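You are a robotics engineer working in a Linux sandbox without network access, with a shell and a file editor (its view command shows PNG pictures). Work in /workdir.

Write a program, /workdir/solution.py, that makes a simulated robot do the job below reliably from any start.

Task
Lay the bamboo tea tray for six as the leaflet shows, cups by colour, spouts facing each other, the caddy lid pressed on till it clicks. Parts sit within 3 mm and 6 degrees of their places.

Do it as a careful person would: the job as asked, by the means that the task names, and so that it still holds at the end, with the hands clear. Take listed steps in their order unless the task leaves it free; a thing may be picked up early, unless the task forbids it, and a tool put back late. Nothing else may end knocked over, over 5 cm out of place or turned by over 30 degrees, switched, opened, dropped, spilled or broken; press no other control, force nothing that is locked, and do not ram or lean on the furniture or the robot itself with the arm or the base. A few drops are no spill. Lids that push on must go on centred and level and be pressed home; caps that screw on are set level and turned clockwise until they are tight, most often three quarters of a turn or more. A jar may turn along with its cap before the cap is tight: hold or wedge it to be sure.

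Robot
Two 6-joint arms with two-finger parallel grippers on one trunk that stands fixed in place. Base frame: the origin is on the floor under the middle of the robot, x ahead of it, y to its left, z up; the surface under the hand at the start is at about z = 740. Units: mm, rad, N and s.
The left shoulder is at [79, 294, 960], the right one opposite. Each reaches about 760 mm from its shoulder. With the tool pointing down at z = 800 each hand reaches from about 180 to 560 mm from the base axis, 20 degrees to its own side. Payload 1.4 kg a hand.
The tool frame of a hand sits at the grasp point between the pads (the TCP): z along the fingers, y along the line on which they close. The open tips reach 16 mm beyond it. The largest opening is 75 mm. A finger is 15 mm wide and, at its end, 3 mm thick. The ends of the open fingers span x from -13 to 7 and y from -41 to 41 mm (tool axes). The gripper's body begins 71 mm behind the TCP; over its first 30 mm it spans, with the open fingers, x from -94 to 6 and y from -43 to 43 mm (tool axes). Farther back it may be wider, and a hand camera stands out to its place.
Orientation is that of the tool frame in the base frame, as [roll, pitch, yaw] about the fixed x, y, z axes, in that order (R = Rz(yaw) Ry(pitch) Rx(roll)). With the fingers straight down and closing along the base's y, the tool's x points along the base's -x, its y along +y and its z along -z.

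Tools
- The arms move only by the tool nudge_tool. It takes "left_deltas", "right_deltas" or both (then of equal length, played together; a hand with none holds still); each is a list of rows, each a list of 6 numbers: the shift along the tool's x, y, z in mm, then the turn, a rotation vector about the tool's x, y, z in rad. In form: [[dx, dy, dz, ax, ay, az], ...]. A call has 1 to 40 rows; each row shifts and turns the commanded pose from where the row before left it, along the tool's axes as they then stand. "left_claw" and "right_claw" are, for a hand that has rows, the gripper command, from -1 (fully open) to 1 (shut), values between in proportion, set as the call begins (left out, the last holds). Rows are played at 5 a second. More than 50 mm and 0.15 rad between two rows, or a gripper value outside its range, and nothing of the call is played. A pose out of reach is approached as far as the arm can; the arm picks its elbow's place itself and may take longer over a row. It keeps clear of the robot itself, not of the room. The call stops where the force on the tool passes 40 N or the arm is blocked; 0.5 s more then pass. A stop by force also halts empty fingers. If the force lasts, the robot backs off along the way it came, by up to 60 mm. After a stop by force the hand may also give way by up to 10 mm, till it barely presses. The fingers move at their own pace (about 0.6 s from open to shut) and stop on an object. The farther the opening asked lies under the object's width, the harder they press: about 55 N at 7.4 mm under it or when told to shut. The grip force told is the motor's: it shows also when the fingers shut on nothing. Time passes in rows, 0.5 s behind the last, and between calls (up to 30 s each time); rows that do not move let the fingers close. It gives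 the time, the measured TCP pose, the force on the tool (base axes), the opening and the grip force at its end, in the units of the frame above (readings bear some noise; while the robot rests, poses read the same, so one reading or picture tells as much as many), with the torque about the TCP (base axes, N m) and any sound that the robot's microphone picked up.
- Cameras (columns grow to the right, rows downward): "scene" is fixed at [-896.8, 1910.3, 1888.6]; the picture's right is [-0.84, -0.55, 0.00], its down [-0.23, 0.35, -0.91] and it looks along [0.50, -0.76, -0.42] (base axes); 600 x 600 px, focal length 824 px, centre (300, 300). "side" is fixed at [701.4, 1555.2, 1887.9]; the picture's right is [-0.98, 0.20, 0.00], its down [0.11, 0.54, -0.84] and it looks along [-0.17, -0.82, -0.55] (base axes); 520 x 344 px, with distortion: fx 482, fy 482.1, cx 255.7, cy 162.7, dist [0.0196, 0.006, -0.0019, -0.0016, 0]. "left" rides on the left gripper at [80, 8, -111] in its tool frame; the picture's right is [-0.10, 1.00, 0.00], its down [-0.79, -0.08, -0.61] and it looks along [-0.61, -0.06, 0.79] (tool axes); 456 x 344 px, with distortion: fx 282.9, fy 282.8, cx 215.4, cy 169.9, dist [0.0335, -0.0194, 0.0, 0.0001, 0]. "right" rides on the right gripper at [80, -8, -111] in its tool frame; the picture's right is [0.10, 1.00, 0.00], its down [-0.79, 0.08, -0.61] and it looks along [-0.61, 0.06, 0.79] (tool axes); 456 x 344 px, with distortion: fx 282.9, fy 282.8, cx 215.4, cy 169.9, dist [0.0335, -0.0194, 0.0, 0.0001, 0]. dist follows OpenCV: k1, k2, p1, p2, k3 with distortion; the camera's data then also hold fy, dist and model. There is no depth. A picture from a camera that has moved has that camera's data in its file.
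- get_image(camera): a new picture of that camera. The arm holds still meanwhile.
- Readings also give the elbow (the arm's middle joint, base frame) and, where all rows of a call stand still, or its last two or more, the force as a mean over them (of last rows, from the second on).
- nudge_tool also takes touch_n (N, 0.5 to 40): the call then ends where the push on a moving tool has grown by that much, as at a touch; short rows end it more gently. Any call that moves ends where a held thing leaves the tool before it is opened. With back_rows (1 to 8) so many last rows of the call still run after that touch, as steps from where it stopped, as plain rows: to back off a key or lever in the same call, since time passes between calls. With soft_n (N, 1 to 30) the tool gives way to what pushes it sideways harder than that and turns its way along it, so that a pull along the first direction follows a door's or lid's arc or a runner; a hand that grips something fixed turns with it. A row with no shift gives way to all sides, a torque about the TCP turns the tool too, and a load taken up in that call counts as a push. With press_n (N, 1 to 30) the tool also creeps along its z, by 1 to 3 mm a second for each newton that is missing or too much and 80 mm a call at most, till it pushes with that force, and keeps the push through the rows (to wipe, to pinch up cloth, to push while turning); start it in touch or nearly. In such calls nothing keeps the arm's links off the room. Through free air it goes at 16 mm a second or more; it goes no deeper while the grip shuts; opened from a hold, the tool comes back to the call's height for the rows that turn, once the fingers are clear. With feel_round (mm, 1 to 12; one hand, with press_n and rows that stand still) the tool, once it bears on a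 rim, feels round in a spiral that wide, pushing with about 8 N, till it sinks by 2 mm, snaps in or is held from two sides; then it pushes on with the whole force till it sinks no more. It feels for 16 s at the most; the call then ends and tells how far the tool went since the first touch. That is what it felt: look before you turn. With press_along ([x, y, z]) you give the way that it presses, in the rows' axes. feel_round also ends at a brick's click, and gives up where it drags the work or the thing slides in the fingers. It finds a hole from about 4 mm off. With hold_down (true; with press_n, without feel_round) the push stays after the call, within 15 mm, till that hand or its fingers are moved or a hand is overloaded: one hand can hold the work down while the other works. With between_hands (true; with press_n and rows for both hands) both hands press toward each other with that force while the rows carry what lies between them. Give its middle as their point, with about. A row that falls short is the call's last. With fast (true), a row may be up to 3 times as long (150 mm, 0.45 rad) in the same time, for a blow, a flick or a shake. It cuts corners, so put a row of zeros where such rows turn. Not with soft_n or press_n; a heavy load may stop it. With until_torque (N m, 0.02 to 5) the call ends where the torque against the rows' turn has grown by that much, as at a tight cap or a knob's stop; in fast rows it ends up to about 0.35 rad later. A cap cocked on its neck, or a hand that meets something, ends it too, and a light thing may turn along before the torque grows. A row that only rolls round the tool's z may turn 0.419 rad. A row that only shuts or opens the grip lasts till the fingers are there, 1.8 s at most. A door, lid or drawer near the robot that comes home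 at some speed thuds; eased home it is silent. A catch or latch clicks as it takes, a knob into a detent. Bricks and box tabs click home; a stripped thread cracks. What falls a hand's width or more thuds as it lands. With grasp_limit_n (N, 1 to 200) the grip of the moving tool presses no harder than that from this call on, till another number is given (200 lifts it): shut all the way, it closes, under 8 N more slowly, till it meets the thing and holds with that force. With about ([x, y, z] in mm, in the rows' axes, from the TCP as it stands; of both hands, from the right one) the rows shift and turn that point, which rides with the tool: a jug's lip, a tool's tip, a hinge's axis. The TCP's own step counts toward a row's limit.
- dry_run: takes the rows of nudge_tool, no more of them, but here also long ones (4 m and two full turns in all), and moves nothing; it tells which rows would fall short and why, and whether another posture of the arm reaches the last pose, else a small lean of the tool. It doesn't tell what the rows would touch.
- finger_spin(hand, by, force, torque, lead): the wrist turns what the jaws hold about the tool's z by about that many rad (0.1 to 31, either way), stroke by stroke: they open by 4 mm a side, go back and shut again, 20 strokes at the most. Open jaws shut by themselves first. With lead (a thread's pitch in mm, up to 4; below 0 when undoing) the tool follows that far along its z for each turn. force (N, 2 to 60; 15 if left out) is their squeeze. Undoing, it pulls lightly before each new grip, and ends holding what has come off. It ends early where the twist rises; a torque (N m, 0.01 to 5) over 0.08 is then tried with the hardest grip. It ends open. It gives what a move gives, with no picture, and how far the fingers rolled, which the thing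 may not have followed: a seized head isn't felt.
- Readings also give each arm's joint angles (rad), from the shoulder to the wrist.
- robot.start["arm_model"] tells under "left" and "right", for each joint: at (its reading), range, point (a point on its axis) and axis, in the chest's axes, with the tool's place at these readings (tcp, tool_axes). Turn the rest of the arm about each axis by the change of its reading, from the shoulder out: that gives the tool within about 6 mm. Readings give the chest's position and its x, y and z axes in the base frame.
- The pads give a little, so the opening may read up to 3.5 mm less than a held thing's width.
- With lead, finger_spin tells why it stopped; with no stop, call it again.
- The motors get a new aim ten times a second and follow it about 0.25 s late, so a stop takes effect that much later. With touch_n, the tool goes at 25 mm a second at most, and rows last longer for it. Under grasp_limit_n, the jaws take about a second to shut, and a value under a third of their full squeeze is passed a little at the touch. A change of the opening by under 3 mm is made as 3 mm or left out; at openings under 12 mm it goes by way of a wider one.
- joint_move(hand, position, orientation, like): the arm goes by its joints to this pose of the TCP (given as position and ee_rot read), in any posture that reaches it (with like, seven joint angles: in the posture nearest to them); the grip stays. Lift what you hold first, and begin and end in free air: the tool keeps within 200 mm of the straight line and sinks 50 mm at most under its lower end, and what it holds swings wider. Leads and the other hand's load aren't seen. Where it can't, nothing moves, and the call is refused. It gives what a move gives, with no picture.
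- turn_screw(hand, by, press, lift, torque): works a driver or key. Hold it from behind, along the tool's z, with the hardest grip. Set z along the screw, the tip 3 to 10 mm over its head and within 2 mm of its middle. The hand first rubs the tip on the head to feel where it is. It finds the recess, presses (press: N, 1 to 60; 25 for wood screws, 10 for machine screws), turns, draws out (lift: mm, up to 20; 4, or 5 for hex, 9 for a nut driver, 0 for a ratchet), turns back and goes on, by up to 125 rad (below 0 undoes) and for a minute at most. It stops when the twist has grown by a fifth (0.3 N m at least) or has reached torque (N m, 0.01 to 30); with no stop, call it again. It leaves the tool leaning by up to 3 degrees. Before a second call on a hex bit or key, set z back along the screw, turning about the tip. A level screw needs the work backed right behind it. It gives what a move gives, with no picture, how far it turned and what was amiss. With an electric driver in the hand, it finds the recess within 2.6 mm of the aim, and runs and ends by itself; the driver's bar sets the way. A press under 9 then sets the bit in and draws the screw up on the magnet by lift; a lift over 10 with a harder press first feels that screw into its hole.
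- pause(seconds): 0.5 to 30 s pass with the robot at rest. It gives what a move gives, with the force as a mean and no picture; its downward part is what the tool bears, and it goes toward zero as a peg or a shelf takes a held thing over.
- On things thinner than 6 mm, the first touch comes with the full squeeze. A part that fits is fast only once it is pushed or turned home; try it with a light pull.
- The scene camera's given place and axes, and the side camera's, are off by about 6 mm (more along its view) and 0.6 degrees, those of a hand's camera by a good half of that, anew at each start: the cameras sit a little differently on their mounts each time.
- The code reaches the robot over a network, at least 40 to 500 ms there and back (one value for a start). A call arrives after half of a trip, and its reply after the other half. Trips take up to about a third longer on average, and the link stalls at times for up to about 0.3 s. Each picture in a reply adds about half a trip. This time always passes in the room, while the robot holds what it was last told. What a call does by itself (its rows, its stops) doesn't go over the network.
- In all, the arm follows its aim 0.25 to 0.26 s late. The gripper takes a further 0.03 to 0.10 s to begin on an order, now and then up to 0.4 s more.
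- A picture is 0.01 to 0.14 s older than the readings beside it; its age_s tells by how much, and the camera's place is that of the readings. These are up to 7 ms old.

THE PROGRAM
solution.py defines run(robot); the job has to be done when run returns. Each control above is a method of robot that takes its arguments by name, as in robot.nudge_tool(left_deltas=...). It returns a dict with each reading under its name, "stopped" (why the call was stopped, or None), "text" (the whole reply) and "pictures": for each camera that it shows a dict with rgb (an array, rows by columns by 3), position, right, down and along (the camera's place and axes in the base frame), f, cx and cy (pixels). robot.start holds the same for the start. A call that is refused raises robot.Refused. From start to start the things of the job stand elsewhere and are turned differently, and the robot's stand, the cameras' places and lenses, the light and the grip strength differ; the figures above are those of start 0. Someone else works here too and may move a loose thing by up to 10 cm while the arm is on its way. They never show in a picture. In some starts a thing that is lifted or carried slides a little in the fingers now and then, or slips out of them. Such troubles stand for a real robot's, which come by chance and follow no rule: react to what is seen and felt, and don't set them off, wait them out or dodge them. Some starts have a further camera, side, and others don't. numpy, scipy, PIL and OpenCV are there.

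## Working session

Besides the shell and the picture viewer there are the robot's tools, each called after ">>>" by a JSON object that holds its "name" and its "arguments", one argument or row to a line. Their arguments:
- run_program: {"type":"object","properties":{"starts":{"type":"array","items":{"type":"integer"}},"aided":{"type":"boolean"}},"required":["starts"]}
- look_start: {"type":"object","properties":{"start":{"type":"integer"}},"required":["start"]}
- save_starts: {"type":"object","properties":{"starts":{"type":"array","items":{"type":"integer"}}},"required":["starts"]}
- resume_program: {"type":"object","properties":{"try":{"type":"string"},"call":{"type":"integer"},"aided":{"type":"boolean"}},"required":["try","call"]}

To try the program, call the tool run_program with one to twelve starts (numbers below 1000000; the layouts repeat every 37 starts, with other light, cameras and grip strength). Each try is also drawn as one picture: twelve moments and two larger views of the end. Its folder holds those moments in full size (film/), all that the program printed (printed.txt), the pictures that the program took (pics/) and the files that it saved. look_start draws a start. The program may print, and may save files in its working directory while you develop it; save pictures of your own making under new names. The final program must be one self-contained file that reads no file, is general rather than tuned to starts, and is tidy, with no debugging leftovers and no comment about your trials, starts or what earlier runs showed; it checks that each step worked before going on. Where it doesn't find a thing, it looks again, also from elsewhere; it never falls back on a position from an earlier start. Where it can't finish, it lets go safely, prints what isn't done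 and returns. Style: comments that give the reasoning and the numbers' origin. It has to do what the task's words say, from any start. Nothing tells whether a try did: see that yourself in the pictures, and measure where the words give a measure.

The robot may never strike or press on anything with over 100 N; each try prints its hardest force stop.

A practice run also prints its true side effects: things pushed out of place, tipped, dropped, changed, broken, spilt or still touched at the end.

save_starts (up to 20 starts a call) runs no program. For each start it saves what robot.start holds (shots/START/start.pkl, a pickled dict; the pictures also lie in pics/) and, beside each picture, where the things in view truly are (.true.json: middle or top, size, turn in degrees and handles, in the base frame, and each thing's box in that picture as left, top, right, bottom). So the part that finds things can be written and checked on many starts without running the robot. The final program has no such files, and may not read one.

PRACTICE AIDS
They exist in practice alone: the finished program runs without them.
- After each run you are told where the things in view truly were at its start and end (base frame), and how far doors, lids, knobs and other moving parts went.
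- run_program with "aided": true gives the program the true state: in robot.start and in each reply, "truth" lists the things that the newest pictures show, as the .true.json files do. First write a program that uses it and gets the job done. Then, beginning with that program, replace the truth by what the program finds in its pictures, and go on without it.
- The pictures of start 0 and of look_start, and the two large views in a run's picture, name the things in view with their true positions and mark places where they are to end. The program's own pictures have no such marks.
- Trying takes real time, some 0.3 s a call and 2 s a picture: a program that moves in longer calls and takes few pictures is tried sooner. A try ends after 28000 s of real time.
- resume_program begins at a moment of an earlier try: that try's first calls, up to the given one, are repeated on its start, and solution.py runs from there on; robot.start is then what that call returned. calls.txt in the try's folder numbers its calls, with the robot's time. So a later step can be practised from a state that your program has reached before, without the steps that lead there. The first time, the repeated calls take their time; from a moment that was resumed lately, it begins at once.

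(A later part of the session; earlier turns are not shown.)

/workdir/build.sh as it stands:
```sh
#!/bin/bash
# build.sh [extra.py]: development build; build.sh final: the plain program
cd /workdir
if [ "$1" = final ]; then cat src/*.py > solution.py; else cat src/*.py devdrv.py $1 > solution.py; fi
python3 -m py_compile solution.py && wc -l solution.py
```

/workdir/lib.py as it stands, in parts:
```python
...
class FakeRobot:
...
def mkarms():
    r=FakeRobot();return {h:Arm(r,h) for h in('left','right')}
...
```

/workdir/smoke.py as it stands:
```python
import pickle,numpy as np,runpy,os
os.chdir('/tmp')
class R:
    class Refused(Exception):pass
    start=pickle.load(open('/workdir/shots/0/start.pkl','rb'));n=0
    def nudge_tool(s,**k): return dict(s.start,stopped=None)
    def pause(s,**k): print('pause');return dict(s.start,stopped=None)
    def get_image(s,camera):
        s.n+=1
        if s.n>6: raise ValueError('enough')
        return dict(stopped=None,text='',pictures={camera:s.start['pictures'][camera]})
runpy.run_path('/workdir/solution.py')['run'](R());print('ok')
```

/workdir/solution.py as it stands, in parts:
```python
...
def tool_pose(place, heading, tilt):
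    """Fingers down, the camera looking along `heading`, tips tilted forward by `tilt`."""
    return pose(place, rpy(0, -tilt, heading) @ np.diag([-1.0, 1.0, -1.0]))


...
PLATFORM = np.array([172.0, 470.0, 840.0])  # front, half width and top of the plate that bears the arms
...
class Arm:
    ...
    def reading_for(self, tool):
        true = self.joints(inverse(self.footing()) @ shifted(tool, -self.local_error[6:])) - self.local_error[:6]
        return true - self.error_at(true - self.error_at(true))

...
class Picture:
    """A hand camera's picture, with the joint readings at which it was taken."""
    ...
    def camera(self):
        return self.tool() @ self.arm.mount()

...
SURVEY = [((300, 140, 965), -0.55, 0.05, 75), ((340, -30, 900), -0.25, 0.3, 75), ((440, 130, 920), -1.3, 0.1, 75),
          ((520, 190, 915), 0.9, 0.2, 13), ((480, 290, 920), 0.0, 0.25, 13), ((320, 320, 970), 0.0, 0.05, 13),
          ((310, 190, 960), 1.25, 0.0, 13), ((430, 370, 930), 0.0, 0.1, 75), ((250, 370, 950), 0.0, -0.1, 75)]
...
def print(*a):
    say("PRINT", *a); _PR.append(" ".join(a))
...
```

```bash
cd /workdir && sed -n '24,200p' runs/039_start54/dev.txt | cut -c1-190 | head -60
```

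```text
 999.2 #539   look tool[0.1 0.  0.3] focus[-0.   0.5 -0.4] sup 67/79 tray 26/27 
 999.2 #539 PLAN stand [ 691.4 -529.9  740.1]  right cost 7.7 tilt 0.93  
1013.2 #540   move 35 sh 1.24 steer err [-7.6  2.2 -9.2] turn 23
1013.2 #541   look tool[-4.8  1.8  1.9] focus[ 1.9 -1.3 -0.2] sup 143/172 tray 0/0 
1017.1 #542   move 13 sh 1.39 hop err [ 7.3  3.6 11.6] turn 24
1020.0 #543   move 11 sh 1.36 hop err [2.8 3.2 4.4] turn 32
1022.9 #544   move 11 sh 1.36 hop err [-2.6  1.7 -4.8] turn 20
1025.9 #545   move 11 sh 1.35 hop err [-0.7  2.   1.3] turn 25
1027.2 #546   move 3 sh 1.37 step err [1.7 1.9 4.9] turn 36
1028.3 #547   move 2 sh 1.38 step err [3.4 2.  5.7] turn 42
1029.5 #548   move 2 sh 1.39 step err [3.7 1.9 6.2] turn 44
1029.5 #548   lower 0.4
1031.0 #549   grip 0 -> 53.2 force [-3.1  2.1  0.8]
1033.1 #550   move 7 sh 1.30 steer err [-2.5 -5.8 -5.9] turn 13
1038.8 #551   move 23 sh 0.21 steer err [-4.7 -3.3 -2. ] turn 16
1040.4 #553   PAUSE
1040.4 #554   look tool[-2.  -1.2  0.5] held[ 1.5 -0.2 -1.1][-0.2  0.2  0.3] sup 55/88 | over seat(rad,tan,z)[ -9.3  -4.3 106.8] lean 0.6 tray 40/88 
1040.4 #554   line up [0. 0. 0.] q [ 29.2  20.8 230.6 -24.4 -25.   20.7]
1043.7 #555   move 7 sh 0.11 steer err [-2.8 -2.4 -1.5] turn 8
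1043.7 #555 PRINT Trying again, as the stand has shifted in the fingers.
1043.7 #555 PLAN stand [ 473.5 -205.5  914.6] held right cost 2.1 tilt -0.30 via [ 560. -340.  740.] lean 0.47 
1057.9 #556   move 12 sh 0.71 steer err [-0.7  1.1 -1.1] turn 9
1057.9 #557   look tool[ 1.7 -0.1 -0.1] held[ 0.3  0.1 -0.5][ 0.1 -0.2 -0.1] sup 60/87 tray 14/19 
1061.9 #558   move 13 sh 0.87 steer err [-0.7  0.6 -1.1] turn 6
1063.3 #559   move 3 sh 0.89 step err [-1.5  0.6 -1.5] turn 7
1064.4 #560   move 2 sh 0.89 step err [-1.3  0.5 -1.5] turn 7
1064.4 #560   lower -0.0
1065.6 #561   move 2 sh 0.89 step err [-0.7  0.3  2. ] turn 5
1065.6 #561   lower 4.7
1066.5 #562   grip 65 -> 65.2 force [-1.1  0.8  0.2]
1068.6 #563   move 7 sh 0.81 steer err [0.9 0.2 0.5] turn 13
1071.7 #564   move 11 sh 0.80 steer err [-0.1 -0.6 -1.2] turn 5
1071.7 #565   look tool[-2.8  0.2 -0.7] tray 53/83 
1075.2 #566   move 10 sh 0.90 steer err [-0.   0.5 -1.4] turn 7
1075.2 #567   look tool[-0.6 -0.6  0.1] tray 78/121 
1080.1 #568   move 17 sh 0.96 steer err [ 0.2 -1.1 -2. ] turn 6
1080.1 #569   look tool[-2.1  0.3 -1.6] tray 37/50 
1080.1 #569 EXAMINED stand True [ 555.8 -339.2  750.4] -> [ 554.2 -339.3  740. ] lean 0
1080.1 #569 PLAN stand [ 554.2 -339.3  740. ]  right cost 0.5 tilt 0.30  
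1086.8 #570   move 16 sh 0.97 steer err [0.5 0.  0.1] turn 10
1086.8 #571   look tool[ 0.7 -0.6  1.4] focus[0.3 0.4 0. ] sup 143/171 tray 38/66 
1090.4 #572   move 12 sh 1.02 hop err [-1.7  0.3 -3.4] turn 6
1093.4 #573   move 11 sh 1.02 hop err [ 1.4  0.4 -0.3] turn 6
1094.7 #574   move 3 sh 1.03 step err [1.2 0.3 1.2] turn 6
1095.9 #575   move 2 sh 1.03 step err [1.3 0.1 1.7] turn 6
1096.8 #576   move 1 sh 1.04 step err [ 1.6 -0.7  1.6] turn 7
1096.8 #576   lower -0.1
1098.3 #577   grip 0 -> 54.8 force [-0.9  1.4  2.2]
1100.5 #578   move 7 sh 0.97 steer err [ 2.1 -1.1  1.5] turn 12
1104.2 #579   move 14 sh 0.60 steer err [ 1.2 -2.3  1.7] turn 11
1104.2 #580   look tool[-0.6  0.7  0.2] held[-1.3  0.1  0.7][ 0.2 -0.  -0.1] sup 148/167 | over seat(rad,tan,z)[  1.8  -1.9 109.8] lean 0.6 tray 62/79 
1104.2 #580   line up [0. 0. 0.] q [ 23.5  60.1 137.4  96.9 -16.6  50.7]
1107.7 #581   move 10 sh 0.72 steer err [ 0.8 -1.2 -0.8] turn 8
1107.7 #582   look tool[-1.7 -0.8 -0.5] held[-0.1 -0.   0.1][ 0.1 -0.2 -0. ] sup 142/167 | over seat(rad,tan,z)[-0.8 -1.9 13.7] lean 0.6 tray 91/143 
1111.5 #583   move 11 sh 0.74 hop err [ 0.  -1.1 -1.2] turn 4
1111.5 #584   look tool[-0.6 -0.7  0.4] held[ 0. -0.  0.][ 0.1 -0.  -0. ] sup 140/168 | over seat(rad,tan,z)[-1.2 -1.8  3.7] lean 0.6 tray 102/137 
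1115.1 #585   move 11 sh 0.74 hop err [-0.1  0.4  0.5] turn 5
1115.1 #586   look tool[ 0.2  0.1 -0.3] held[-0.1  0.   0. ][ 0.1 -0.  -0. ] sup 138/167 | over seat(rad,tan,z)[0.3 0.4 4.6] lean 0.6 tray 96/134 
1117.0 #587   move 2 sh 0.75 step err [-0.   0.1  0.1] turn 4
1118.2 #588   move 2 sh 0.76 step err [ 0.2 -1.4 -0. ] turn 5
```

```bash
cd /workdir && ./build.sh final && python3 - <<'EOF'
import ast,re,collections
s=open('solution.py').read();t=ast.parse(s)
words=collections.Counter(re.findall(r'[A-Za-z_]\w*',s))
names=set()
for n in ast.walk(t):
    if isinstance(n,(ast.FunctionDef,ast.ClassDef)): names.add(n.name)
    if isinstance(n,ast.Name) and isinstance(n.ctx,ast.Store): names.add(n.id)
    if isinstance(n,ast.Attribute) and isinstance(n.ctx,ast.Store): names.add(n.attr)
print('once:',[n for n in names if words[n]<2])
for f in ast.walk(t):
    if isinstance(f,ast.FunctionDef):
        st={n.id for n in ast.walk(f) if isinstance(n,ast.Name) and isinstance(n.ctx,ast.Store)}|{a.arg for a in f.args.args}
        ld={n.id for n in ast.walk(f) if isinstance(n,ast.Name) and isinstance(n.ctx,ast.Load)}
        u=st-ld-{'_','self'}
        if u: print(f.name,u)
print([i+1 for i,l in enumerate(s.split('\n')) if len(l)>120 or l!=l.rstrip()])
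print(re.findall(r'.*(?:open\(|pickle|truth|start \d|trial run|debug|TODO).*',s))
print(repr(s[-80:]), s.count('\n\n\n\n'))
EOF
python3 smoke.py 2>&1 | tail -1; diff -r src_ctx14 src | grep -c '^[<>]'; grep -n "print(" solution.py
```

```text
2564 solution.py
once: []
edges {'eye', 'spacing'}
[]
[]
'+ "." if undone else "The tray is laid.")\n\n\ndef run(robot):\n    Job(robot).do()\n' 0
ValueError: enough
82
2517:                print(f"Trying again, as {trouble}.")
2546:            print("Not done: the tray was not found.")
2560:        print("Not done: " + ", ".join(undone) + "." if undone else "The tray is laid.")
```

```bash
cd /workdir && cat > t12.py <<'EOF'
from lib import *
arms=mkarms();d=FakeRobot().start['pictures']
for h,a in arms.items():
    out=[]
    poses=[tool_pose([x,y*a.sign,z],hd*a.sign,t) for (x,y,z),hd,t,w in SURVEY]+[tool_pose([260,200*a.sign,800],0,0.1),tool_pose([478,200*a.sign,780],0.3,0.9),tool_pose([400,100*a.sign,780],-0.6*a.sign,0.6),tool_pose([240,100*a.sign,790],-1.2*a.sign,0.)]
    for t in poses:
        a.q=a.reading_for(t);p=Picture(a,d[h]);c=p.camera();rows,cols=np.indices(p.free.shape)
        x,y,z=np.cross(PLATFORM-c[:3,3],[0,1,0])@c[:3,:3]
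        old=x*(cols-p.centre[0])/p.focal[0]+y*(rows-p.centre[1])/p.focal[1]+z<0
        flat=(np.stack([cols,rows],-1)-p.centre)/p.focal;rays,e=flat@c[:3,:2].T+c[:3,2],(PLATFORM-c[:3,3])*[1,0,1]
        new=(rays@e>0)&(rays@np.cross(e,[0,1,0])<0)
        out.append('%.2f/%.2f'%(old[:255].mean(),new[:255].mean()))
    print(h,out)
EOF
python3 t12.py; cp solution.py /workdir/final_v1.py; md5sum solution.py
```

```text
left ['0.00/0.00', '0.00/0.00', '0.00/0.00', '0.00/0.00', '0.00/0.00', '0.00/0.00', '0.12/0.12', '0.00/0.00', '0.00/0.00', '0.00/0.00', '0.65/0.00', '0.08/0.00', '0.00/0.00']
right ['0.00/0.00', '0.00/0.00', '0.00/0.00', '0.00/0.00', '0.00/0.00', '0.00/0.00', '0.06/0.06', '0.00/0.00', '0.00/0.00', '0.00/0.00', '0.63/0.00', '0.08/0.00', '0.02/0.02']
e22f6f16a8cc5a0d365a709b41269006  solution.py
```

>>> {"name": "run_program", "arguments": {
  "starts": [24,25,26,27,28,29,30,31,32,33,34,35]
}}

```text
start 24: the program ran to its end; ended at 1636 s after 843 calls; force stops 0; side effects: none; picture: runs/040_start24/film.png
truly, at the start (base frame, mm): bamboo tea tray middle [481.0, -51.0, 759.0], turned -88.0 degrees; cup stand middle [360.0, 175.0, 748.0], turned -50.0 degrees; green tea cup middle [446.0, -379.0, 758.0], turned -60.0 degrees; cup stand middle [427.0, -283.0, 748.0], turned -165.0 degrees; white tea cup middle [449.0, 249.0, 758.0], turned 68.0 degrees; cup stand middle [471.0, 156.0, 748.0], turned -90.0 degrees; blue tea cup middle [525.0, -337.0, 758.0], turned -91.0 degrees; cup stand middle [343.0, -463.0, 748.0], turned 90.0 degrees; blue tea cup middle [533.0, 245.0, 758.0], turned -90.0 degrees; cup stand middle [735.0, 326.0, 748.0], turned -150.0 degrees; green tea cup middle [329.0, -349.0, 758.0], turned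 -77.0 degrees; cup stand middle [717.0, -411.0, 748.0], turned 22.0 degrees; white tea cup middle [332.0, 292.0, 758.0], turned -110.0 degrees; clay teapot middle [444.0, 355.0, 771.0], turned -19.0 degrees; tea infuser middle [558.0, 332.0, 762.0], turned 33.0 degrees; teapot lid middle [785.0, 182.0, 755.0], turned 100.0 degrees
truly, at the end (base frame, mm): bamboo tea tray middle [481.0, -51.0, 759.0], turned -88.0 degrees; cup stand middle [380.0, 37.0, 764.0], turned -54.0 degrees; green tea cup middle [464.0, 40.0, 786.0], turned -19.0 degrees; cup stand middle [466.0, -53.0, 764.0], turned -117.0 degrees; white tea cup middle [388.0, -148.0, 786.0], turned 24.0 degrees; cup stand middle [463.0, 40.0, 764.0], turned -88.0 degrees; blue tea cup middle [470.0, -144.0, 786.0], turned -104.0 degrees; cup stand middle [388.0, -147.0, 764.0], turned 92.0 degrees; blue tea cup middle [381.0, 36.0, 786.0], turned -97.0 degrees; cup stand middle [385.0, -56.0, 764.0], turned 174.0 degrees; green tea cup middle [385.0, -55.0, 786.0], turned -23.0 degrees; cup stand middle [470.0, -144.0, 764.0], turned 54.0 degrees; white tea cup middle [467.0, -53.0, 786.0], turned -131.0 degrees; clay teapot middle [560.0, 39.0, 787.0], turned -82.0 degrees; tea infuser middle [560.0, 36.0, 798.0], turned 10.0 degrees; teapot lid middle [785.0, 182.0, 755.0], turned 100.0 degrees
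Trying again, as the infuser does not go into its seat.
Not done: teapot lid.

start 25: the program ran to its end; ended at 1338 s after 699 calls; force stops 0; side effects: none; picture: runs/040_start25/film.png
truly, at the start (base frame, mm): bamboo tea tray middle [475.0, -5.0, 759.0], turned -90.0 degrees; cup stand middle [408.0, 204.0, 748.0], turned 8.0 degrees; green tea cup middle [457.0, -297.0, 758.0], turned -86.0 degrees; cup stand middle [392.0, -215.0, 748.0], turned -35.0 degrees; white tea cup middle [417.0, 291.0, 758.0], turned -90.0 degrees; cup stand middle [518.0, 204.0, 748.0], turned 71.0 degrees; blue tea cup middle [551.0, -299.0, 758.0], turned 98.0 degrees; cup stand middle [656.0, -388.0, 748.0], turned -61.0 degrees; blue tea cup middle [500.0, 297.0, 758.0], turned -57.0 degrees; cup stand middle [683.0, 281.0, 748.0], turned 2.0 degrees; green tea cup middle [348.0, -304.0, 758.0], turned -88.0 degrees; cup stand middle [489.0, -226.0, 748.0], turned -176.0 degrees; white tea cup middle [314.0, 342.0, 758.0], turned 89.0 degrees; clay teapot middle [407.0, 394.0, 771.0], turned 83.0 degrees; tea infuser middle [523.0, 399.0, 762.0], turned 96.0 degrees; teapot lid middle [614.0, 206.0, 755.0], turned -88.0 degrees
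truly, at the end (base frame, mm): bamboo tea tray middle [475.0, -5.0, 759.0], turned -90.0 degrees; cup stand middle [377.0, 87.0, 764.0], turned 19.0 degrees; green tea cup middle [461.0, 87.0, 786.0], turned -47.0 degrees; cup stand middle [377.0, -5.0, 764.0], turned -13.0 degrees; white tea cup middle [461.0, -7.0, 786.0], turned -128.0 degrees; cup stand middle [461.0, 88.0, 764.0], turned 76.0 degrees; blue tea cup middle [461.0, -97.0, 786.0], turned 99.0 degrees; cup stand middle [461.0, -97.0, 764.0], turned -46.0 degrees; blue tea cup middle [378.0, 86.0, 786.0], turned -73.0 degrees; cup stand middle [461.0, -6.0, 764.0], turned -69.0 degrees; green tea cup middle [378.0, -6.0, 786.0], turned -50.0 degrees; cup stand middle [378.0, -98.0, 764.0], turned -160.0 degrees; white tea cup middle [378.0, -98.0, 786.0], turned -37.0 degrees; clay teapot middle [558.0, 81.0, 787.0], turned -91.0 degrees; tea infuser middle [558.0, 79.0, 798.0], turned 28.0 degrees; teapot lid middle [558.0, 78.0, 829.0], turned -95.0 degrees
Trying again, as the white cup is not where it was.
The tray is laid.

start 26: the program ran to its end; ended at 1058 s after 604 calls; force stops 0; side effects: none; picture: runs/040_start26/film.png
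truly, at the start (base frame, mm): bamboo tea tray middle [414.0, -2.0, 759.0], turned -90.0 degrees; cup stand middle [509.0, 409.0, 748.0], turned 166.0 degrees; green tea cup middle [385.0, -315.0, 758.0], turned -71.0 degrees; cup stand middle [294.0, -212.0, 748.0], turned -100.0 degrees; white tea cup middle [294.0, 200.0, 758.0], turned -13.0 degrees; cup stand middle [411.0, 205.0, 748.0], turned -88.0 degrees; blue tea cup middle [508.0, -367.0, 758.0], turned -31.0 degrees; cup stand middle [392.0, -221.0, 748.0], turned -89.0 degrees; blue tea cup middle [459.0, 302.0, 758.0], turned -84.0 degrees; cup stand middle [674.0, 329.0, 748.0], turned -73.0 degrees; green tea cup middle [307.0, -295.0, 758.0], turned -95.0 degrees; cup stand middle [491.0, -263.0, 748.0], turned -178.0 degrees; white tea cup middle [308.0, 274.0, 758.0], turned -83.0 degrees; clay teapot middle [392.0, 401.0, 771.0], turned 18.0 degrees; tea infuser middle [284.0, 388.0, 762.0], turned -180.0 degrees; teapot lid middle [537.0, 214.0, 755.0], turned 137.0 degrees
truly, at the end (base frame, mm): bamboo tea tray middle [414.0, -2.0, 759.0], turned -90.0 degrees; cup stand middle [317.0, 89.0, 764.0], turned -170.0 degrees; green tea cup middle [400.0, 90.0, 786.0], turned -19.0 degrees; cup stand middle [318.0, -95.0, 764.0], turned -114.0 degrees; white tea cup middle [400.0, -3.0, 786.0], turned 10.0 degrees; cup stand middle [400.0, 90.0, 764.0], turned -89.0 degrees; blue tea cup middle [400.0, -95.0, 786.0], turned -48.0 degrees; cup stand middle [317.0, -2.0, 764.0], turned -69.0 degrees; blue tea cup middle [317.0, 89.0, 786.0], turned -122.0 degrees; cup stand middle [400.0, -95.0, 764.0], turned -127.0 degrees; green tea cup middle [318.0, -2.0, 786.0], turned -57.0 degrees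; cup stand middle [400.0, -3.0, 764.0], turned -133.0 degrees; white tea cup middle [318.0, -96.0, 786.0], turned -98.0 degrees; clay teapot middle [497.0, 83.0, 787.0], turned -90.0 degrees; tea infuser middle [497.0, 81.0, 798.0], turned 99.0 degrees; teapot lid middle [497.0, 80.0, 829.0], turned 114.0 degrees
The tray is laid.

start 27: the program ran to its end; ended at 1167 s after 732 calls; force stops 0; side effects: none; picture: runs/040_start27/film.png
truly, at the start (base frame, mm): bamboo tea tray middle [375.0, -105.0, 759.0], turned -90.0 degrees; cup stand middle [283.0, 124.0, 748.0], turned -76.0 degrees; green tea cup middle [286.0, -319.0, 758.0], turned -111.0 degrees; cup stand middle [372.0, -316.0, 748.0], turned -117.0 degrees; white tea cup middle [364.0, 218.0, 758.0], turned -96.0 degrees; cup stand middle [396.0, 133.0, 748.0], turned -175.0 degrees; blue tea cup middle [429.0, -434.0, 758.0], turned -78.0 degrees; cup stand middle [230.0, -411.0, 748.0], turned 14.0 degrees; blue tea cup middle [437.0, 227.0, 758.0], turned -95.0 degrees; cup stand middle [607.0, 259.0, 748.0], turned -94.0 degrees; green tea cup middle [325.0, -408.0, 758.0], turned -78.0 degrees; cup stand middle [583.0, -387.0, 748.0], turned -20.0 degrees; white tea cup middle [275.0, 226.0, 758.0], turned -157.0 degrees; clay teapot middle [381.0, 306.0, 771.0], turned 177.0 degrees; tea infuser middle [262.0, 307.0, 762.0], turned 60.0 degrees; teapot lid middle [521.0, 97.0, 755.0], turned -153.0 degrees
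truly, at the end (base frame, mm): bamboo tea tray middle [375.0, -105.0, 759.0], turned -90.0 degrees; cup stand middle [279.0, -13.0, 764.0], turned -116.0 degrees; green tea cup middle [278.0, -106.0, 786.0], turned -66.0 degrees; cup stand middle [278.0, -105.0, 764.0], turned -86.0 degrees; white tea cup middle [278.0, -199.0, 786.0], turned -146.0 degrees; cup stand middle [360.0, -106.0, 764.0], turned -175.0 degrees; blue tea cup middle [360.0, -197.0, 786.0], turned -85.0 degrees; cup stand middle [278.0, -198.0, 764.0], turned 66.0 degrees; blue tea cup middle [278.0, -13.0, 786.0], turned -125.0 degrees; cup stand middle [360.0, -13.0, 764.0], turned -109.0 degrees; green tea cup middle [360.0, -14.0, 786.0], turned -3.0 degrees; cup stand middle [359.0, -197.0, 764.0], turned -30.0 degrees; white tea cup middle [361.0, -107.0, 786.0], turned -142.0 degrees; clay teapot middle [458.0, -19.0, 787.0], turned -91.0 degrees; tea infuser middle [457.0, -22.0, 798.0], turned -28.0 degrees; teapot lid middle [457.0, -22.0, 829.0], turned -173.0 degrees
The tray is laid.

start 28: the program ran to its end; ended at 1363 s after 690 calls; force stops 0; side effects: none; picture: runs/040_start28/film.png
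truly, at the start (base frame, mm): bamboo tea tray middle [461.0, -22.0, 759.0], turned -90.0 degrees; cup stand middle [301.0, 209.0, 748.0], turned -90.0 degrees; green tea cup middle [409.0, -295.0, 758.0], turned -89.0 degrees; cup stand middle [310.0, -242.0, 748.0], turned -48.0 degrees; white tea cup middle [380.0, 255.0, 758.0], turned -122.0 degrees; cup stand middle [537.0, 412.0, 748.0], turned 13.0 degrees; blue tea cup middle [482.0, -293.0, 758.0], turned -81.0 degrees; cup stand middle [399.0, -220.0, 748.0], turned -90.0 degrees; blue tea cup middle [460.0, 281.0, 758.0], turned -103.0 degrees; cup stand middle [481.0, 193.0, 748.0], turned -86.0 degrees; green tea cup middle [289.0, -338.0, 758.0], turned -160.0 degrees; cup stand middle [483.0, -217.0, 748.0], turned -90.0 degrees; white tea cup middle [282.0, 328.0, 758.0], turned 55.0 degrees; clay teapot middle [392.0, 396.0, 771.0], turned 2.0 degrees; tea infuser middle [636.0, 374.0, 762.0], turned -10.0 degrees; teapot lid middle [555.0, 205.0, 755.0], turned -99.0 degrees
truly, at the end (base frame, mm): bamboo tea tray middle [461.0, -22.0, 759.0], turned -90.0 degrees; cup stand middle [446.0, -23.0, 764.0], turned -75.0 degrees; green tea cup middle [447.0, 71.0, 786.0], turned -50.0 degrees; cup stand middle [364.0, -23.0, 764.0], turned -30.0 degrees; white tea cup middle [446.0, -24.0, 786.0], turned -174.0 degrees; cup stand middle [363.0, 69.0, 764.0], turned 38.0 degrees; blue tea cup middle [448.0, -114.0, 786.0], turned -102.0 degrees; cup stand middle [365.0, -116.0, 764.0], turned -129.0 degrees; blue tea cup middle [363.0, 69.0, 786.0], turned -141.0 degrees; cup stand middle [446.0, 70.0, 764.0], turned -72.0 degrees; green tea cup middle [365.0, -22.0, 786.0], turned -112.0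 degrees; cup stand middle [447.0, -114.0, 764.0], turned -53.0 degrees; white tea cup middle [365.0, -117.0, 786.0], turned -51.0 degrees; clay teapot middle [542.0, 64.0, 787.0], turned -89.0 degrees; tea infuser middle [541.0, 62.0, 798.0], turned -75.0 degrees; teapot lid middle [540.0, 62.0, 829.0], turned -131.0 degrees
Trying again, as the teapot lid slipped out of the fingers.
The tray is laid.

start 29: the program ran to its end; ended at 1217 s after 662 calls; force stops 0; side effects: none; picture: runs/040_start29/film.png
truly, at the start (base frame, mm): bamboo tea tray middle [388.0, 4.0, 759.0], turned -87.0 degrees; cup stand middle [541.0, 399.0, 748.0], turned -159.0 degrees; green tea cup middle [372.0, -321.0, 758.0], turned 113.0 degrees; cup stand middle [233.0, -216.0, 748.0], turned -96.0 degrees; white tea cup middle [299.0, 307.0, 758.0], turned 174.0 degrees; cup stand middle [341.0, 208.0, 748.0], turned -85.0 degrees; blue tea cup middle [489.0, -315.0, 758.0], turned 148.0 degrees; cup stand middle [499.0, -410.0, 748.0], turned -97.0 degrees; blue tea cup middle [420.0, 275.0, 758.0], turned -89.0 degrees; cup stand middle [433.0, 207.0, 748.0], turned -90.0 degrees; green tea cup middle [252.0, -294.0, 758.0], turned -81.0 degrees; cup stand middle [484.0, -226.0, 748.0], turned -79.0 degrees; white tea cup middle [260.0, 230.0, 758.0], turned 106.0 degrees; clay teapot middle [365.0, 390.0, 771.0], turned -2.0 degrees; tea infuser middle [236.0, 400.0, 762.0], turned -74.0 degrees; teapot lid middle [522.0, 215.0, 755.0], turned -84.0 degrees
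truly, at the end (base frame, mm): bamboo tea tray middle [388.0, 4.0, 759.0], turned -87.0 degrees; cup stand middle [372.0, 3.0, 764.0], turned 161.0 degrees; green tea cup middle [369.0, 95.0, 786.0], turned 176.0 degrees; cup stand middle [296.0, -93.0, 764.0], turned -102.0 degrees; white tea cup middle [373.0, 2.0, 786.0], turned 139.0 degrees; cup stand middle [369.0, 95.0, 764.0], turned -84.0 degrees; blue tea cup middle [286.0, 91.0, 786.0], turned -164.0 degrees; cup stand middle [291.0, -1.0, 764.0], turned -57.0 degrees; blue tea cup middle [378.0, -90.0, 786.0], turned -111.0 degrees; cup stand middle [377.0, -90.0, 764.0], turned -50.0 degrees; green tea cup middle [291.0, -2.0, 786.0], turned -62.0 degrees; cup stand middle [286.0, 90.0, 764.0], turned -61.0 degrees; white tea cup middle [296.0, -94.0, 786.0], turned 86.0 degrees; clay teapot middle [464.0, 93.0, 787.0], turned -87.0 degrees; tea infuser middle [465.0, 91.0, 798.0], turned -138.0 degrees; teapot lid middle [465.0, 91.0, 829.0], turned -104.0 degrees
Trying again, as the pitcher is not where it was.
The tray is laid.

start 30: the program ran to its end; ended at 1377 s after 809 calls; force stops 0; side effects: none; picture: runs/040_start30/film.png
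truly, at the start (base frame, mm): bamboo tea tray middle [408.0, -6.0, 759.0], turned -87.0 degrees; cup stand middle [296.0, 205.0, 748.0], turned -144.0 degrees; green tea cup middle [478.0, -234.0, 758.0], turned -126.0 degrees; cup stand middle [313.0, -221.0, 748.0], turned -116.0 degrees; white tea cup middle [384.0, 237.0, 758.0], turned -64.0 degrees; cup stand middle [647.0, 370.0, 748.0], turned -120.0 degrees; blue tea cup middle [373.0, -314.0, 758.0], turned -39.0 degrees; cup stand middle [395.0, -217.0, 748.0], turned -90.0 degrees; blue tea cup middle [475.0, 283.0, 758.0], turned -93.0 degrees; cup stand middle [483.0, 207.0, 748.0], turned -90.0 degrees; green tea cup middle [295.0, -301.0, 758.0], turned -174.0 degrees; cup stand middle [557.0, -209.0, 748.0], turned 90.0 degrees; white tea cup middle [391.0, 329.0, 758.0], turned -76.0 degrees; clay teapot middle [518.0, 395.0, 771.0], turned -178.0 degrees; tea infuser middle [290.0, 321.0, 762.0], turned 106.0 degrees; teapot lid middle [559.0, 207.0, 755.0], turned -90.0 degrees
truly, at the end (base frame, mm): bamboo tea tray middle [408.0, -6.0, 759.0], turned -87.0 degrees; cup stand middle [306.0, 80.0, 764.0], turned -132.0 degrees; green tea cup middle [390.0, 84.0, 786.0], turned -72.0 degrees; cup stand middle [312.0, -10.0, 764.0], turned -106.0 degrees; white tea cup middle [394.0, -7.0, 786.0], turned 144.0 degrees; cup stand middle [398.0, -99.0, 764.0], turned -171.0 degrees; blue tea cup middle [398.0, -98.0, 786.0], turned -52.0 degrees; cup stand middle [315.0, -104.0, 764.0], turned -57.0 degrees; blue tea cup middle [307.0, 80.0, 786.0], turned -130.0 degrees; cup stand middle [393.0, -8.0, 764.0], turned -75.0 degrees; green tea cup middle [312.0, -10.0, 786.0], turned -130.0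 degrees; cup stand middle [389.0, 84.0, 764.0], turned 133.0 degrees; white tea cup middle [315.0, -104.0, 786.0], turned -118.0 degrees; clay teapot middle [486.0, 84.0, 787.0], turned -87.0 degrees; tea infuser middle [485.0, 80.0, 798.0], turned 43.0 degrees; teapot lid middle [486.0, 80.0, 829.0], turned -119.0 degrees
Trying again, as the fingers have missed the strainer.
Trying again, as the brush has shifted in the fingers.
Trying again, as the white cup does not go into its seat.
The tray is laid.

start 31: the program ran to its end; ended at 1253 s after 754 calls; force stops 0; side effects: none; picture: runs/040_start31/film.png
truly, at the start (base frame, mm): bamboo tea tray middle [432.0, -4.0, 759.0], turned -90.0 degrees; cup stand middle [314.0, 219.0, 748.0], turned -92.0 degrees; green tea cup middle [408.0, -338.0, 758.0], turned 126.0 degrees; cup stand middle [287.0, -210.0, 748.0], turned -81.0 degrees; white tea cup middle [387.0, 282.0, 758.0], turned -85.0 degrees; cup stand middle [401.0, 204.0, 748.0], turned -90.0 degrees; blue tea cup middle [494.0, -297.0, 758.0], turned -94.0 degrees; cup stand middle [397.0, -212.0, 748.0], turned -73.0 degrees; blue tea cup middle [505.0, 354.0, 758.0], turned -126.0 degrees; cup stand middle [472.0, 259.0, 748.0], turned 90.0 degrees; green tea cup middle [315.0, -299.0, 758.0], turned 177.0 degrees; cup stand middle [505.0, -207.0, 748.0], turned -90.0 degrees; white tea cup middle [318.0, 293.0, 758.0], turned -93.0 degrees; clay teapot middle [393.0, 383.0, 771.0], turned 0.0 degrees; tea infuser middle [281.0, 367.0, 762.0], turned -90.0 degrees; teapot lid middle [557.0, 203.0, 755.0], turned -74.0 degrees
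truly, at the end (base frame, mm): bamboo tea tray middle [432.0, -4.0, 759.0], turned -90.0 degrees; cup stand middle [335.0, 87.0, 764.0], turned -63.0 degrees; green tea cup middle [418.0, 90.0, 786.0], turned 172.0 degrees; cup stand middle [335.0, -96.0, 764.0], turned -96.0 degrees; white tea cup middle [336.0, -97.0, 786.0], turned -128.0 degrees; cup stand middle [417.0, -4.0, 764.0], turned -81.0 degrees; blue tea cup middle [417.0, -95.0, 786.0], turned -117.0 degrees; cup stand middle [417.0, -96.0, 764.0], turned -111.0 degrees; blue tea cup middle [336.0, 87.0, 786.0], turned -156.0 degrees; cup stand middle [418.0, 89.0, 764.0], turned 74.0 degrees; green tea cup middle [335.0, -4.0, 786.0], turned -145.0 degrees; cup stand middle [335.0, -5.0, 764.0], turned -28.0 degrees; white tea cup middle [417.0, -4.0, 786.0], turned -123.0 degrees; clay teapot middle [515.0, 81.0, 787.0], turned -90.0 degrees; tea infuser middle [515.0, 78.0, 798.0], turned -158.0 degrees; teapot lid middle [515.0, 78.0, 829.0], turned -83.0 degrees
Trying again, as the brush is not where it was.
The tray is laid.

start 32: the program ran to its end; ended at 1061 s after 638 calls; force stops 0; side effects: none; picture: runs/040_start32/film.png
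truly, at the start (base frame, mm): bamboo tea tray middle [383.0, -1.0, 759.0], turned -90.0 degrees; cup stand middle [484.0, 414.0, 748.0], turned 101.0 degrees; green tea cup middle [341.0, -327.0, 758.0], turned -78.0 degrees; cup stand middle [230.0, -225.0, 748.0], turned 153.0 degrees; white tea cup middle [349.0, 311.0, 758.0], turned -82.0 degrees; cup stand middle [279.0, 204.0, 748.0], turned -66.0 degrees; blue tea cup middle [512.0, -315.0, 758.0], turned -16.0 degrees; cup stand middle [380.0, -213.0, 748.0], turned 64.0 degrees; blue tea cup middle [433.0, 295.0, 758.0], turned -90.0 degrees; cup stand middle [664.0, 326.0, 748.0], turned 12.0 degrees; green tea cup middle [237.0, -309.0, 758.0], turned -85.0 degrees; cup stand middle [525.0, -206.0, 748.0], turned 101.0 degrees; white tea cup middle [256.0, 292.0, 758.0], turned -123.0 degrees; clay teapot middle [349.0, 395.0, 771.0], turned -3.0 degrees; tea infuser middle [251.0, 405.0, 762.0], turned 177.0 degrees; teapot lid middle [519.0, 229.0, 755.0], turned -63.0 degrees
truly, at the end (base frame, mm): bamboo tea tray middle [383.0, -1.0, 759.0], turned -90.0 degrees; cup stand middle [286.0, 90.0, 764.0], turned 141.0 degrees; green tea cup middle [369.0, 91.0, 786.0], turned -18.0 degrees; cup stand middle [287.0, -94.0, 764.0], turned 139.0 degrees; white tea cup middle [287.0, -95.0, 786.0], turned -126.0 degrees; cup stand middle [367.0, -1.0, 764.0], turned -44.0 degrees; blue tea cup middle [286.0, 89.0, 786.0], turned 36.0 degrees; cup stand middle [286.0, -1.0, 764.0], turned 102.0 degrees; blue tea cup middle [368.0, -93.0, 786.0], turned -118.0 degrees; cup stand middle [368.0, -94.0, 764.0], turned -39.0 degrees; green tea cup middle [286.0, -1.0, 786.0], turned -84.0 degrees;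 cup stand middle [368.0, 91.0, 764.0], turned 137.0 degrees; white tea cup middle [368.0, -1.0, 786.0], turned 175.0 degrees; clay teapot middle [465.0, 85.0, 787.0], turned -90.0 degrees; tea infuser middle [465.0, 83.0, 798.0], turned 100.0 degrees; teapot lid middle [464.0, 83.0, 829.0], turned -87.0 degrees
The tray is laid.

start 33: the program ran to its end; ended at 1133 s after 698 calls; force stops 0; side effects: none; picture: runs/040_start33/film.png
truly, at the start (base frame, mm): bamboo tea tray middle [437.0, 3.0, 759.0], turned -87.0 degrees; cup stand middle [301.0, 208.0, 748.0], turned -90.0 degrees; green tea cup middle [385.0, -299.0, 758.0], turned -122.0 degrees; cup stand middle [365.0, -203.0, 748.0], turned -95.0 degrees; white tea cup middle [415.0, 294.0, 758.0], turned -91.0 degrees; cup stand middle [405.0, 216.0, 748.0], turned -92.0 degrees; blue tea cup middle [467.0, -347.0, 758.0], turned -83.0 degrees; cup stand middle [503.0, -451.0, 748.0], turned 53.0 degrees; blue tea cup middle [500.0, 277.0, 758.0], turned -88.0 degrees; cup stand middle [483.0, 207.0, 748.0], turned -90.0 degrees; green tea cup middle [270.0, -350.0, 758.0], turned 31.0 degrees; cup stand middle [516.0, -228.0, 748.0], turned -65.0 degrees; white tea cup middle [277.0, 341.0, 758.0], turned 159.0 degrees; clay teapot middle [373.0, 397.0, 771.0], turned -89.0 degrees; tea infuser middle [466.0, 368.0, 762.0], turned 65.0 degrees; teapot lid middle [561.0, 208.0, 755.0], turned -89.0 degrees
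truly, at the end (base frame, mm): bamboo tea tray middle [437.0, 3.0, 759.0], turned -87.0 degrees; cup stand middle [418.0, 95.0, 764.0], turned -57.0 degrees; green tea cup middle [419.0, 95.0, 786.0], turned -68.0 degrees; cup stand middle [344.0, -94.0, 764.0], turned -72.0 degrees; white tea cup middle [344.0, -95.0, 786.0], turned -133.0 degrees; cup stand middle [335.0, 90.0, 764.0], turned -59.0 degrees; blue tea cup middle [428.0, -89.0, 786.0], turned -95.0 degrees; cup stand middle [427.0, -90.0, 764.0], turned -163.0 degrees; blue tea cup middle [334.0, 90.0, 786.0], turned -122.0 degrees; cup stand middle [421.0, 3.0, 764.0], turned -60.0 degrees; green tea cup middle [340.0, -2.0, 786.0], turned 87.0 degrees; cup stand middle [340.0, -1.0, 764.0], turned -38.0 degrees; white tea cup middle [421.0, 3.0, 786.0], turned 117.0 degrees; clay teapot middle [514.0, 93.0, 787.0], turned -87.0 degrees; tea infuser middle [514.0, 90.0, 798.0], turned 2.0 degrees; teapot lid middle [514.0, 90.0, 829.0], turned -96.0 degrees
The tray is laid.

start 34: the program ran to its end; ended at 1132 s after 696 calls; force stops 0; side effects: none; picture: runs/040_start34/film.png
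truly, at the start (base frame, mm): bamboo tea tray middle [431.0, 0.0, 759.0], turned 93.0 degrees; cup stand middle [268.0, 203.0, 748.0], turned -94.0 degrees; green tea cup middle [386.0, -306.0, 758.0], turned -107.0 degrees; cup stand middle [294.0, -231.0, 748.0], turned -92.0 degrees; white tea cup middle [375.0, 220.0, 758.0], turned -121.0 degrees; cup stand middle [592.0, 414.0, 748.0], turned 72.0 degrees; blue tea cup middle [486.0, -353.0, 758.0], turned -9.0 degrees; cup stand middle [381.0, -216.0, 748.0], turned -89.0 degrees; blue tea cup middle [486.0, 223.0, 758.0], turned -73.0 degrees; cup stand middle [665.0, 282.0, 748.0], turned -18.0 degrees; green tea cup middle [307.0, -304.0, 758.0], turned 0.0 degrees; cup stand middle [481.0, -220.0, 748.0], turned -111.0 degrees; white tea cup middle [289.0, 307.0, 758.0], turned -65.0 degrees; clay teapot middle [414.0, 358.0, 771.0], turned -16.0 degrees; tea infuser middle [286.0, 407.0, 762.0], turned -54.0 degrees; teapot lid middle [584.0, 198.0, 755.0], turned -88.0 degrees
truly, at the end (base frame, mm): bamboo tea tray middle [431.0, 0.0, 759.0], turned 93.0 degrees; cup stand middle [442.0, 92.0, 764.0], turned -61.0 degrees; green tea cup middle [530.0, 6.0, 786.0], turned -74.0 degrees; cup stand middle [447.0, 0.0, 764.0], turned -135.0 degrees; white tea cup middle [525.0, 96.0, 786.0], turned -132.0 degrees; cup stand middle [529.0, 5.0, 764.0], turned 9.0 degrees; blue tea cup middle [534.0, -87.0, 786.0], turned 24.0 degrees; cup stand middle [451.0, -92.0, 764.0], turned -42.0 degrees; blue tea cup middle [441.0, 92.0, 786.0], turned -85.0 degrees; cup stand middle [525.0, 97.0, 764.0], turned -53.0 degrees; green tea cup middle [451.0, -92.0, 786.0], turned 33.0 degrees; cup stand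 middle [533.0, -87.0, 764.0], turned -108.0 degrees; white tea cup middle [447.0, -1.0, 786.0], turned -161.0 degrees; clay teapot middle [353.0, -91.0, 787.0], turned 92.0 degrees; tea infuser middle [352.0, -88.0, 798.0], turned -134.0 degrees; teapot lid middle [351.0, -87.0, 829.0], turned -131.0 degrees
The tray is laid.

start 35: the program ran to its end; ended at 1338 s after 812 calls; force stops 0; side effects: none; picture: runs/040_start35/film.png
truly, at the start (base frame, mm): bamboo tea tray middle [462.0, -39.0, 759.0], turned -91.0 degrees; cup stand middle [347.0, 171.0, 748.0], turned -93.0 degrees; green tea cup middle [473.0, -360.0, 758.0], turned -70.0 degrees; cup stand middle [349.0, -303.0, 748.0], turned 2.0 degrees; white tea cup middle [401.0, 245.0, 758.0], turned 174.0 degrees; cup stand middle [445.0, 157.0, 748.0], turned -90.0 degrees; blue tea cup middle [526.0, -283.0, 758.0], turned -179.0 degrees; cup stand middle [422.0, -250.0, 748.0], turned -92.0 degrees; blue tea cup middle [483.0, 231.0, 758.0], turned -170.0 degrees; cup stand middle [536.0, 159.0, 748.0], turned -89.0 degrees; green tea cup middle [344.0, -385.0, 758.0], turned -74.0 degrees; cup stand middle [695.0, -366.0, 748.0], turned -177.0 degrees; white tea cup middle [326.0, 250.0, 758.0], turned 177.0 degrees; clay teapot middle [569.0, 345.0, 771.0], turned 153.0 degrees; tea infuser middle [389.0, 361.0, 762.0], turned -152.0 degrees; teapot lid middle [615.0, 164.0, 755.0], turned -72.0 degrees
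truly, at the end (base frame, mm): bamboo tea tray middle [462.0, -39.0, 759.0], turned -91.0 degrees; cup stand middle [366.0, 54.0, 764.0], turned -94.0 degrees; green tea cup middle [451.0, 53.0, 786.0], turned -26.0 degrees; cup stand middle [365.0, -130.0, 764.0], turned -7.0 degrees; white tea cup middle [449.0, -40.0, 786.0], turned 142.0 degrees; cup stand middle [450.0, 53.0, 764.0], turned -38.0 degrees; blue tea cup middle [446.0, -131.0, 786.0], turned 157.0 degrees; cup stand middle [365.0, -38.0, 764.0], turned -60.0 degrees; blue tea cup middle [366.0, 54.0, 786.0], turned 157.0 degrees; cup stand middle [448.0, -40.0, 764.0], turned -85.0 degrees; green tea cup middle [366.0, -38.0, 786.0], turned -14.0 degrees; cup stand middle [446.0, -131.0, 764.0], turned -163.0 degrees; white tea cup middle [365.0, -131.0, 786.0], turned 161.0 degrees; clay teapot middle [547.0, 45.0, 787.0], turned -92.0 degrees; tea infuser middle [546.0, 42.0, 798.0], turned 142.0 degrees; teapot lid middle [546.0, 41.0, 829.0], turned -90.0 degrees
The tray is laid.
```

```bash
cd /workdir && ls runs/040_start25 runs/040_start25/film; cat runs/040_start25/printed.txt; ls runs/040_start25/pics | tail -8; cat i4.py
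```

```text
runs/040_start25:
calls.txt
film
film.png
pics
printed.txt
solution.py

runs/040_start25/film:
00_0s.png
01_47s.png
02_111s.png
03_166s.png
04_234s.png
05_328s.png
06_455s.png
07_633s.png
08_868s.png
09_1016s.png
10_1192s.png
11_1338s.png
Trying again, as the white cup is not where it was.
The tray is laid.
745_left.json
745_left.png
747_left.json
747_left.png
751_right.json
751_right.png
753_right.json
753_right.png
# last inspection picture (of the far right quarter) of each try of a run
from rep import *
ims=[]
for d in sorted(glob.glob('runs/%s_*'%sys.argv[1])):
    r=Run(os.path.basename(d));n=sorted(r.looks)[int(sys.argv[2]) if sys.argv[2:] else -1]
    j,a,p,f=r.job(n);im=draw(p,[],k=0.85)[40:];cv2.putText(im,d[9:],(4,14),0,.5,(255,255,0),1);ims.append(im)
sheet(ims,4)
```

```bash
cd /workdir && cat > chk.py <<'EOF'
import numpy as np,math
def check(n,tray,yaw,stands,cups,pot,potyaw,inf,lid):
    a=math.radians(yaw);R=np.array([[math.cos(a),-math.sin(a)],[math.sin(a),math.cos(a)]]);T=lambda p:np.array(tray)+R@p
    S=[T([x,y]) for y in(-15,-97) for x in(-92,0,92)];col='gwbbgw'
    es=max(min(np.linalg.norm(np.array(s)-p) for s in stands) for p in S)
    ec=max(min(np.linalg.norm(np.array(q)-p) for k,*q in cups if k==c) for p,c in zip(S,col))
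    P=T([-84,82]);b=math.radians(potyaw);axis=np.array(pot)+2.3*np.array([math.cos(b),math.sin(b)])
    print(n,'stands %.1f cups %.1f pot %.1f (%+d deg) infuser %.1f lid %.1f'%(es,ec,np.linalg.norm(axis-P),(potyaw-yaw+180)%360-180,np.linalg.norm(inf-P),np.linalg.norm(lid-P)))
if __name__=='__main__':
  check(24,(481,-51),-88,[(380,37),(466,-53),(463,40),(388,-147),(385,-56),(470,-144)],[('g',464,40),('w',388,-148),('b',470,-144),('b',381,36),('g',385,-55),('w',467,-53)],(560,39),-82,(560,36),(785,182))
  check(25,(475,-5),-90,[(377,87),(377,-5),(461,88),(461,-97),(461,-6),(378,-98)],[('g',461,87),('w',461,-7),('b',461,-97),('b',378,86),('g',378,-6),('w',378,-98)],(558,81),-91,(558,79),(558,78))
  check(26,(414,-2),-90,[(317,89),(318,-95),(400,90),(317,-2),(400,-95),(400,-3)],[('g',400,90),('w',400,-3),('b',400,-95),('b',317,89),('g',318,-2),('w',318,-96)],(497,83),-90,(497,81),(497,80))
  check(27,(375,-105),-90,[(279,-13),(278,-105),(360,-106),(278,-198),(360,-13),(359,-197)],[('g',278,-106),('w',278,-199),('b',360,-197),('b',278,-13),('g',360,-14),('w',361,-107)],(458,-19),-91,(457,-22),(457,-22))
  check(28,(461,-22),-90,[(446,-23),(364,-23),(363,69),(365,-116),(446,70),(447,-114)],[('g',447,71),('w',446,-24),('b',448,-114),('b',363,69),('g',365,-22),('w',365,-117)],(542,64),-89,(541,62),(540,62))
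  check(29,(388,4),-87,[(372,3),(296,-93),(369,95),(291,-1),(377,-90),(286,90)],[('g',369,95),('w',373,2),('b',286,91),('b',378,-90),('g',291,-2),('w',296,-94)],(464,93),-87,(465,91),(465,91))
  check(30,(408,-6),-87,[(306,80),(312,-10),(398,-99),(315,-104),(393,-8),(389,84)],[('g',390,84),('w',394,-7),('b',398,-98),('b',307,80),('g',312,-10),('w',315,-104)],(486,84),-87,(485,80),(486,80))
  check(31,(432,-4),-90,[(335,87),(335,-96),(417,-4),(417,-96),(418,89),(335,-5)],[('g',418,90),('w',336,-97),('b',417,-95),('b',336,87),('g',335,-4),('w',417,-4)],(515,81),-90,(515,78),(515,78))
  check(32,(383,-1),-90,[(286,90),(287,-94),(367,-1),(286,-1),(368,-94),(368,91)],[('g',369,91),('w',287,-95),('b',286,89),('b',368,-93),('g',286,-1),('w',368,-1)],(465,85),-90,(465,83),(464,83))
  check(33,(437,3),-87,[(418,95),(344,-94),(335,90),(427,-90),(421,3),(340,-1)],[('g',419,95),('w',344,-95),('b',428,-89),('b',334,90),('g',340,-2),('w',421,3)],(514,93),-87,(514,90),(514,90))
  check(34,(431,0),93,[(442,92),(447,0),(529,5),(451,-92),(525,97),(533,-87)],[('g',530,6),('w',525,96),('b',534,-87),('b',441,92),('g',451,-92),('w',447,-1)],(353,-91),92,(352,-88),(351,-87))
  check(35,(462,-39),-91,[(366,54),(365,-130),(450,53),(365,-38),(448,-40),(446,-131)],[('g',451,53),('w',449,-40),('b',446,-131),('b',366,54),('g',366,-38),('w',365,-131)],(547,45),-92,(546,42),(546,41))
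EOF
python3 chk.py; rm -f v/a.png; cat > i10.py <<'EOF'
import cv2,glob,sys,numpy as np,os
ims=[]
for d in sorted(glob.glob('runs/%s_*'%sys.argv[1])):
    f=sorted(glob.glob(d+'/pics/*.png'),key=lambda s:int(os.path.basename(s).split('_')[0]))[int(sys.argv[2]) if sys.argv[2:] else -1]
    im=np.ascontiguousarray(cv2.imread(f)[::-1,::-1][80:]);im=(255*(im/255)**.75).astype('u1');cv2.putText(im,d[9:],(4,14),0,.5,(255,255,0),1);ims.append(im)
while len(ims)%3: ims.append(ims[0]*0)
cv2.imwrite('v/a.png',np.vstack([np.hstack(ims[i:i+3]) for i in range(0,len(ims),3)]))
EOF
python3 i10.py 040
```

```text
24 stands 1.9 cups 1.8 pot 1.0 (+6 deg) infuser 0.2 lid 268.3
25 stands 1.4 cups 2.2 pot 1.0 (-1 deg) infuser 1.0 lid 1.4
26 stands 1.4 cups 2.2 pot 1.6 (+0 deg) infuser 1.4 lid 2.2
27 stands 1.0 cups 2.2 pot 1.0 (-1 deg) infuser 1.0 lid 1.0
28 stands 2.2 cups 3.2 pot 1.0 (+1 deg) infuser 2.0 lid 3.0
29 stands 1.6 cups 1.4 pot 2.0 (+0 deg) infuser 1.3 lid 1.3
30 stands 1.4 cups 2.1 pot 0.8 (+0 deg) infuser 2.2 lid 2.2
31 stands 1.4 cups 2.2 pot 1.6 (+0 deg) infuser 2.2 lid 2.2
32 stands 1.4 cups 2.2 pot 0.3 (+0 deg) infuser 0.0 lid 1.0
33 stands 1.3 cups 2.0 pot 0.6 (+0 deg) infuser 1.3 lid 1.3
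34 stands 1.9 cups 2.3 pot 0.8 (-1 deg) infuser 1.5 lid 2.8
35 stands 1.7 cups 2.4 pot 1.7 (-1 deg) infuser 1.6 lid 2.6
```

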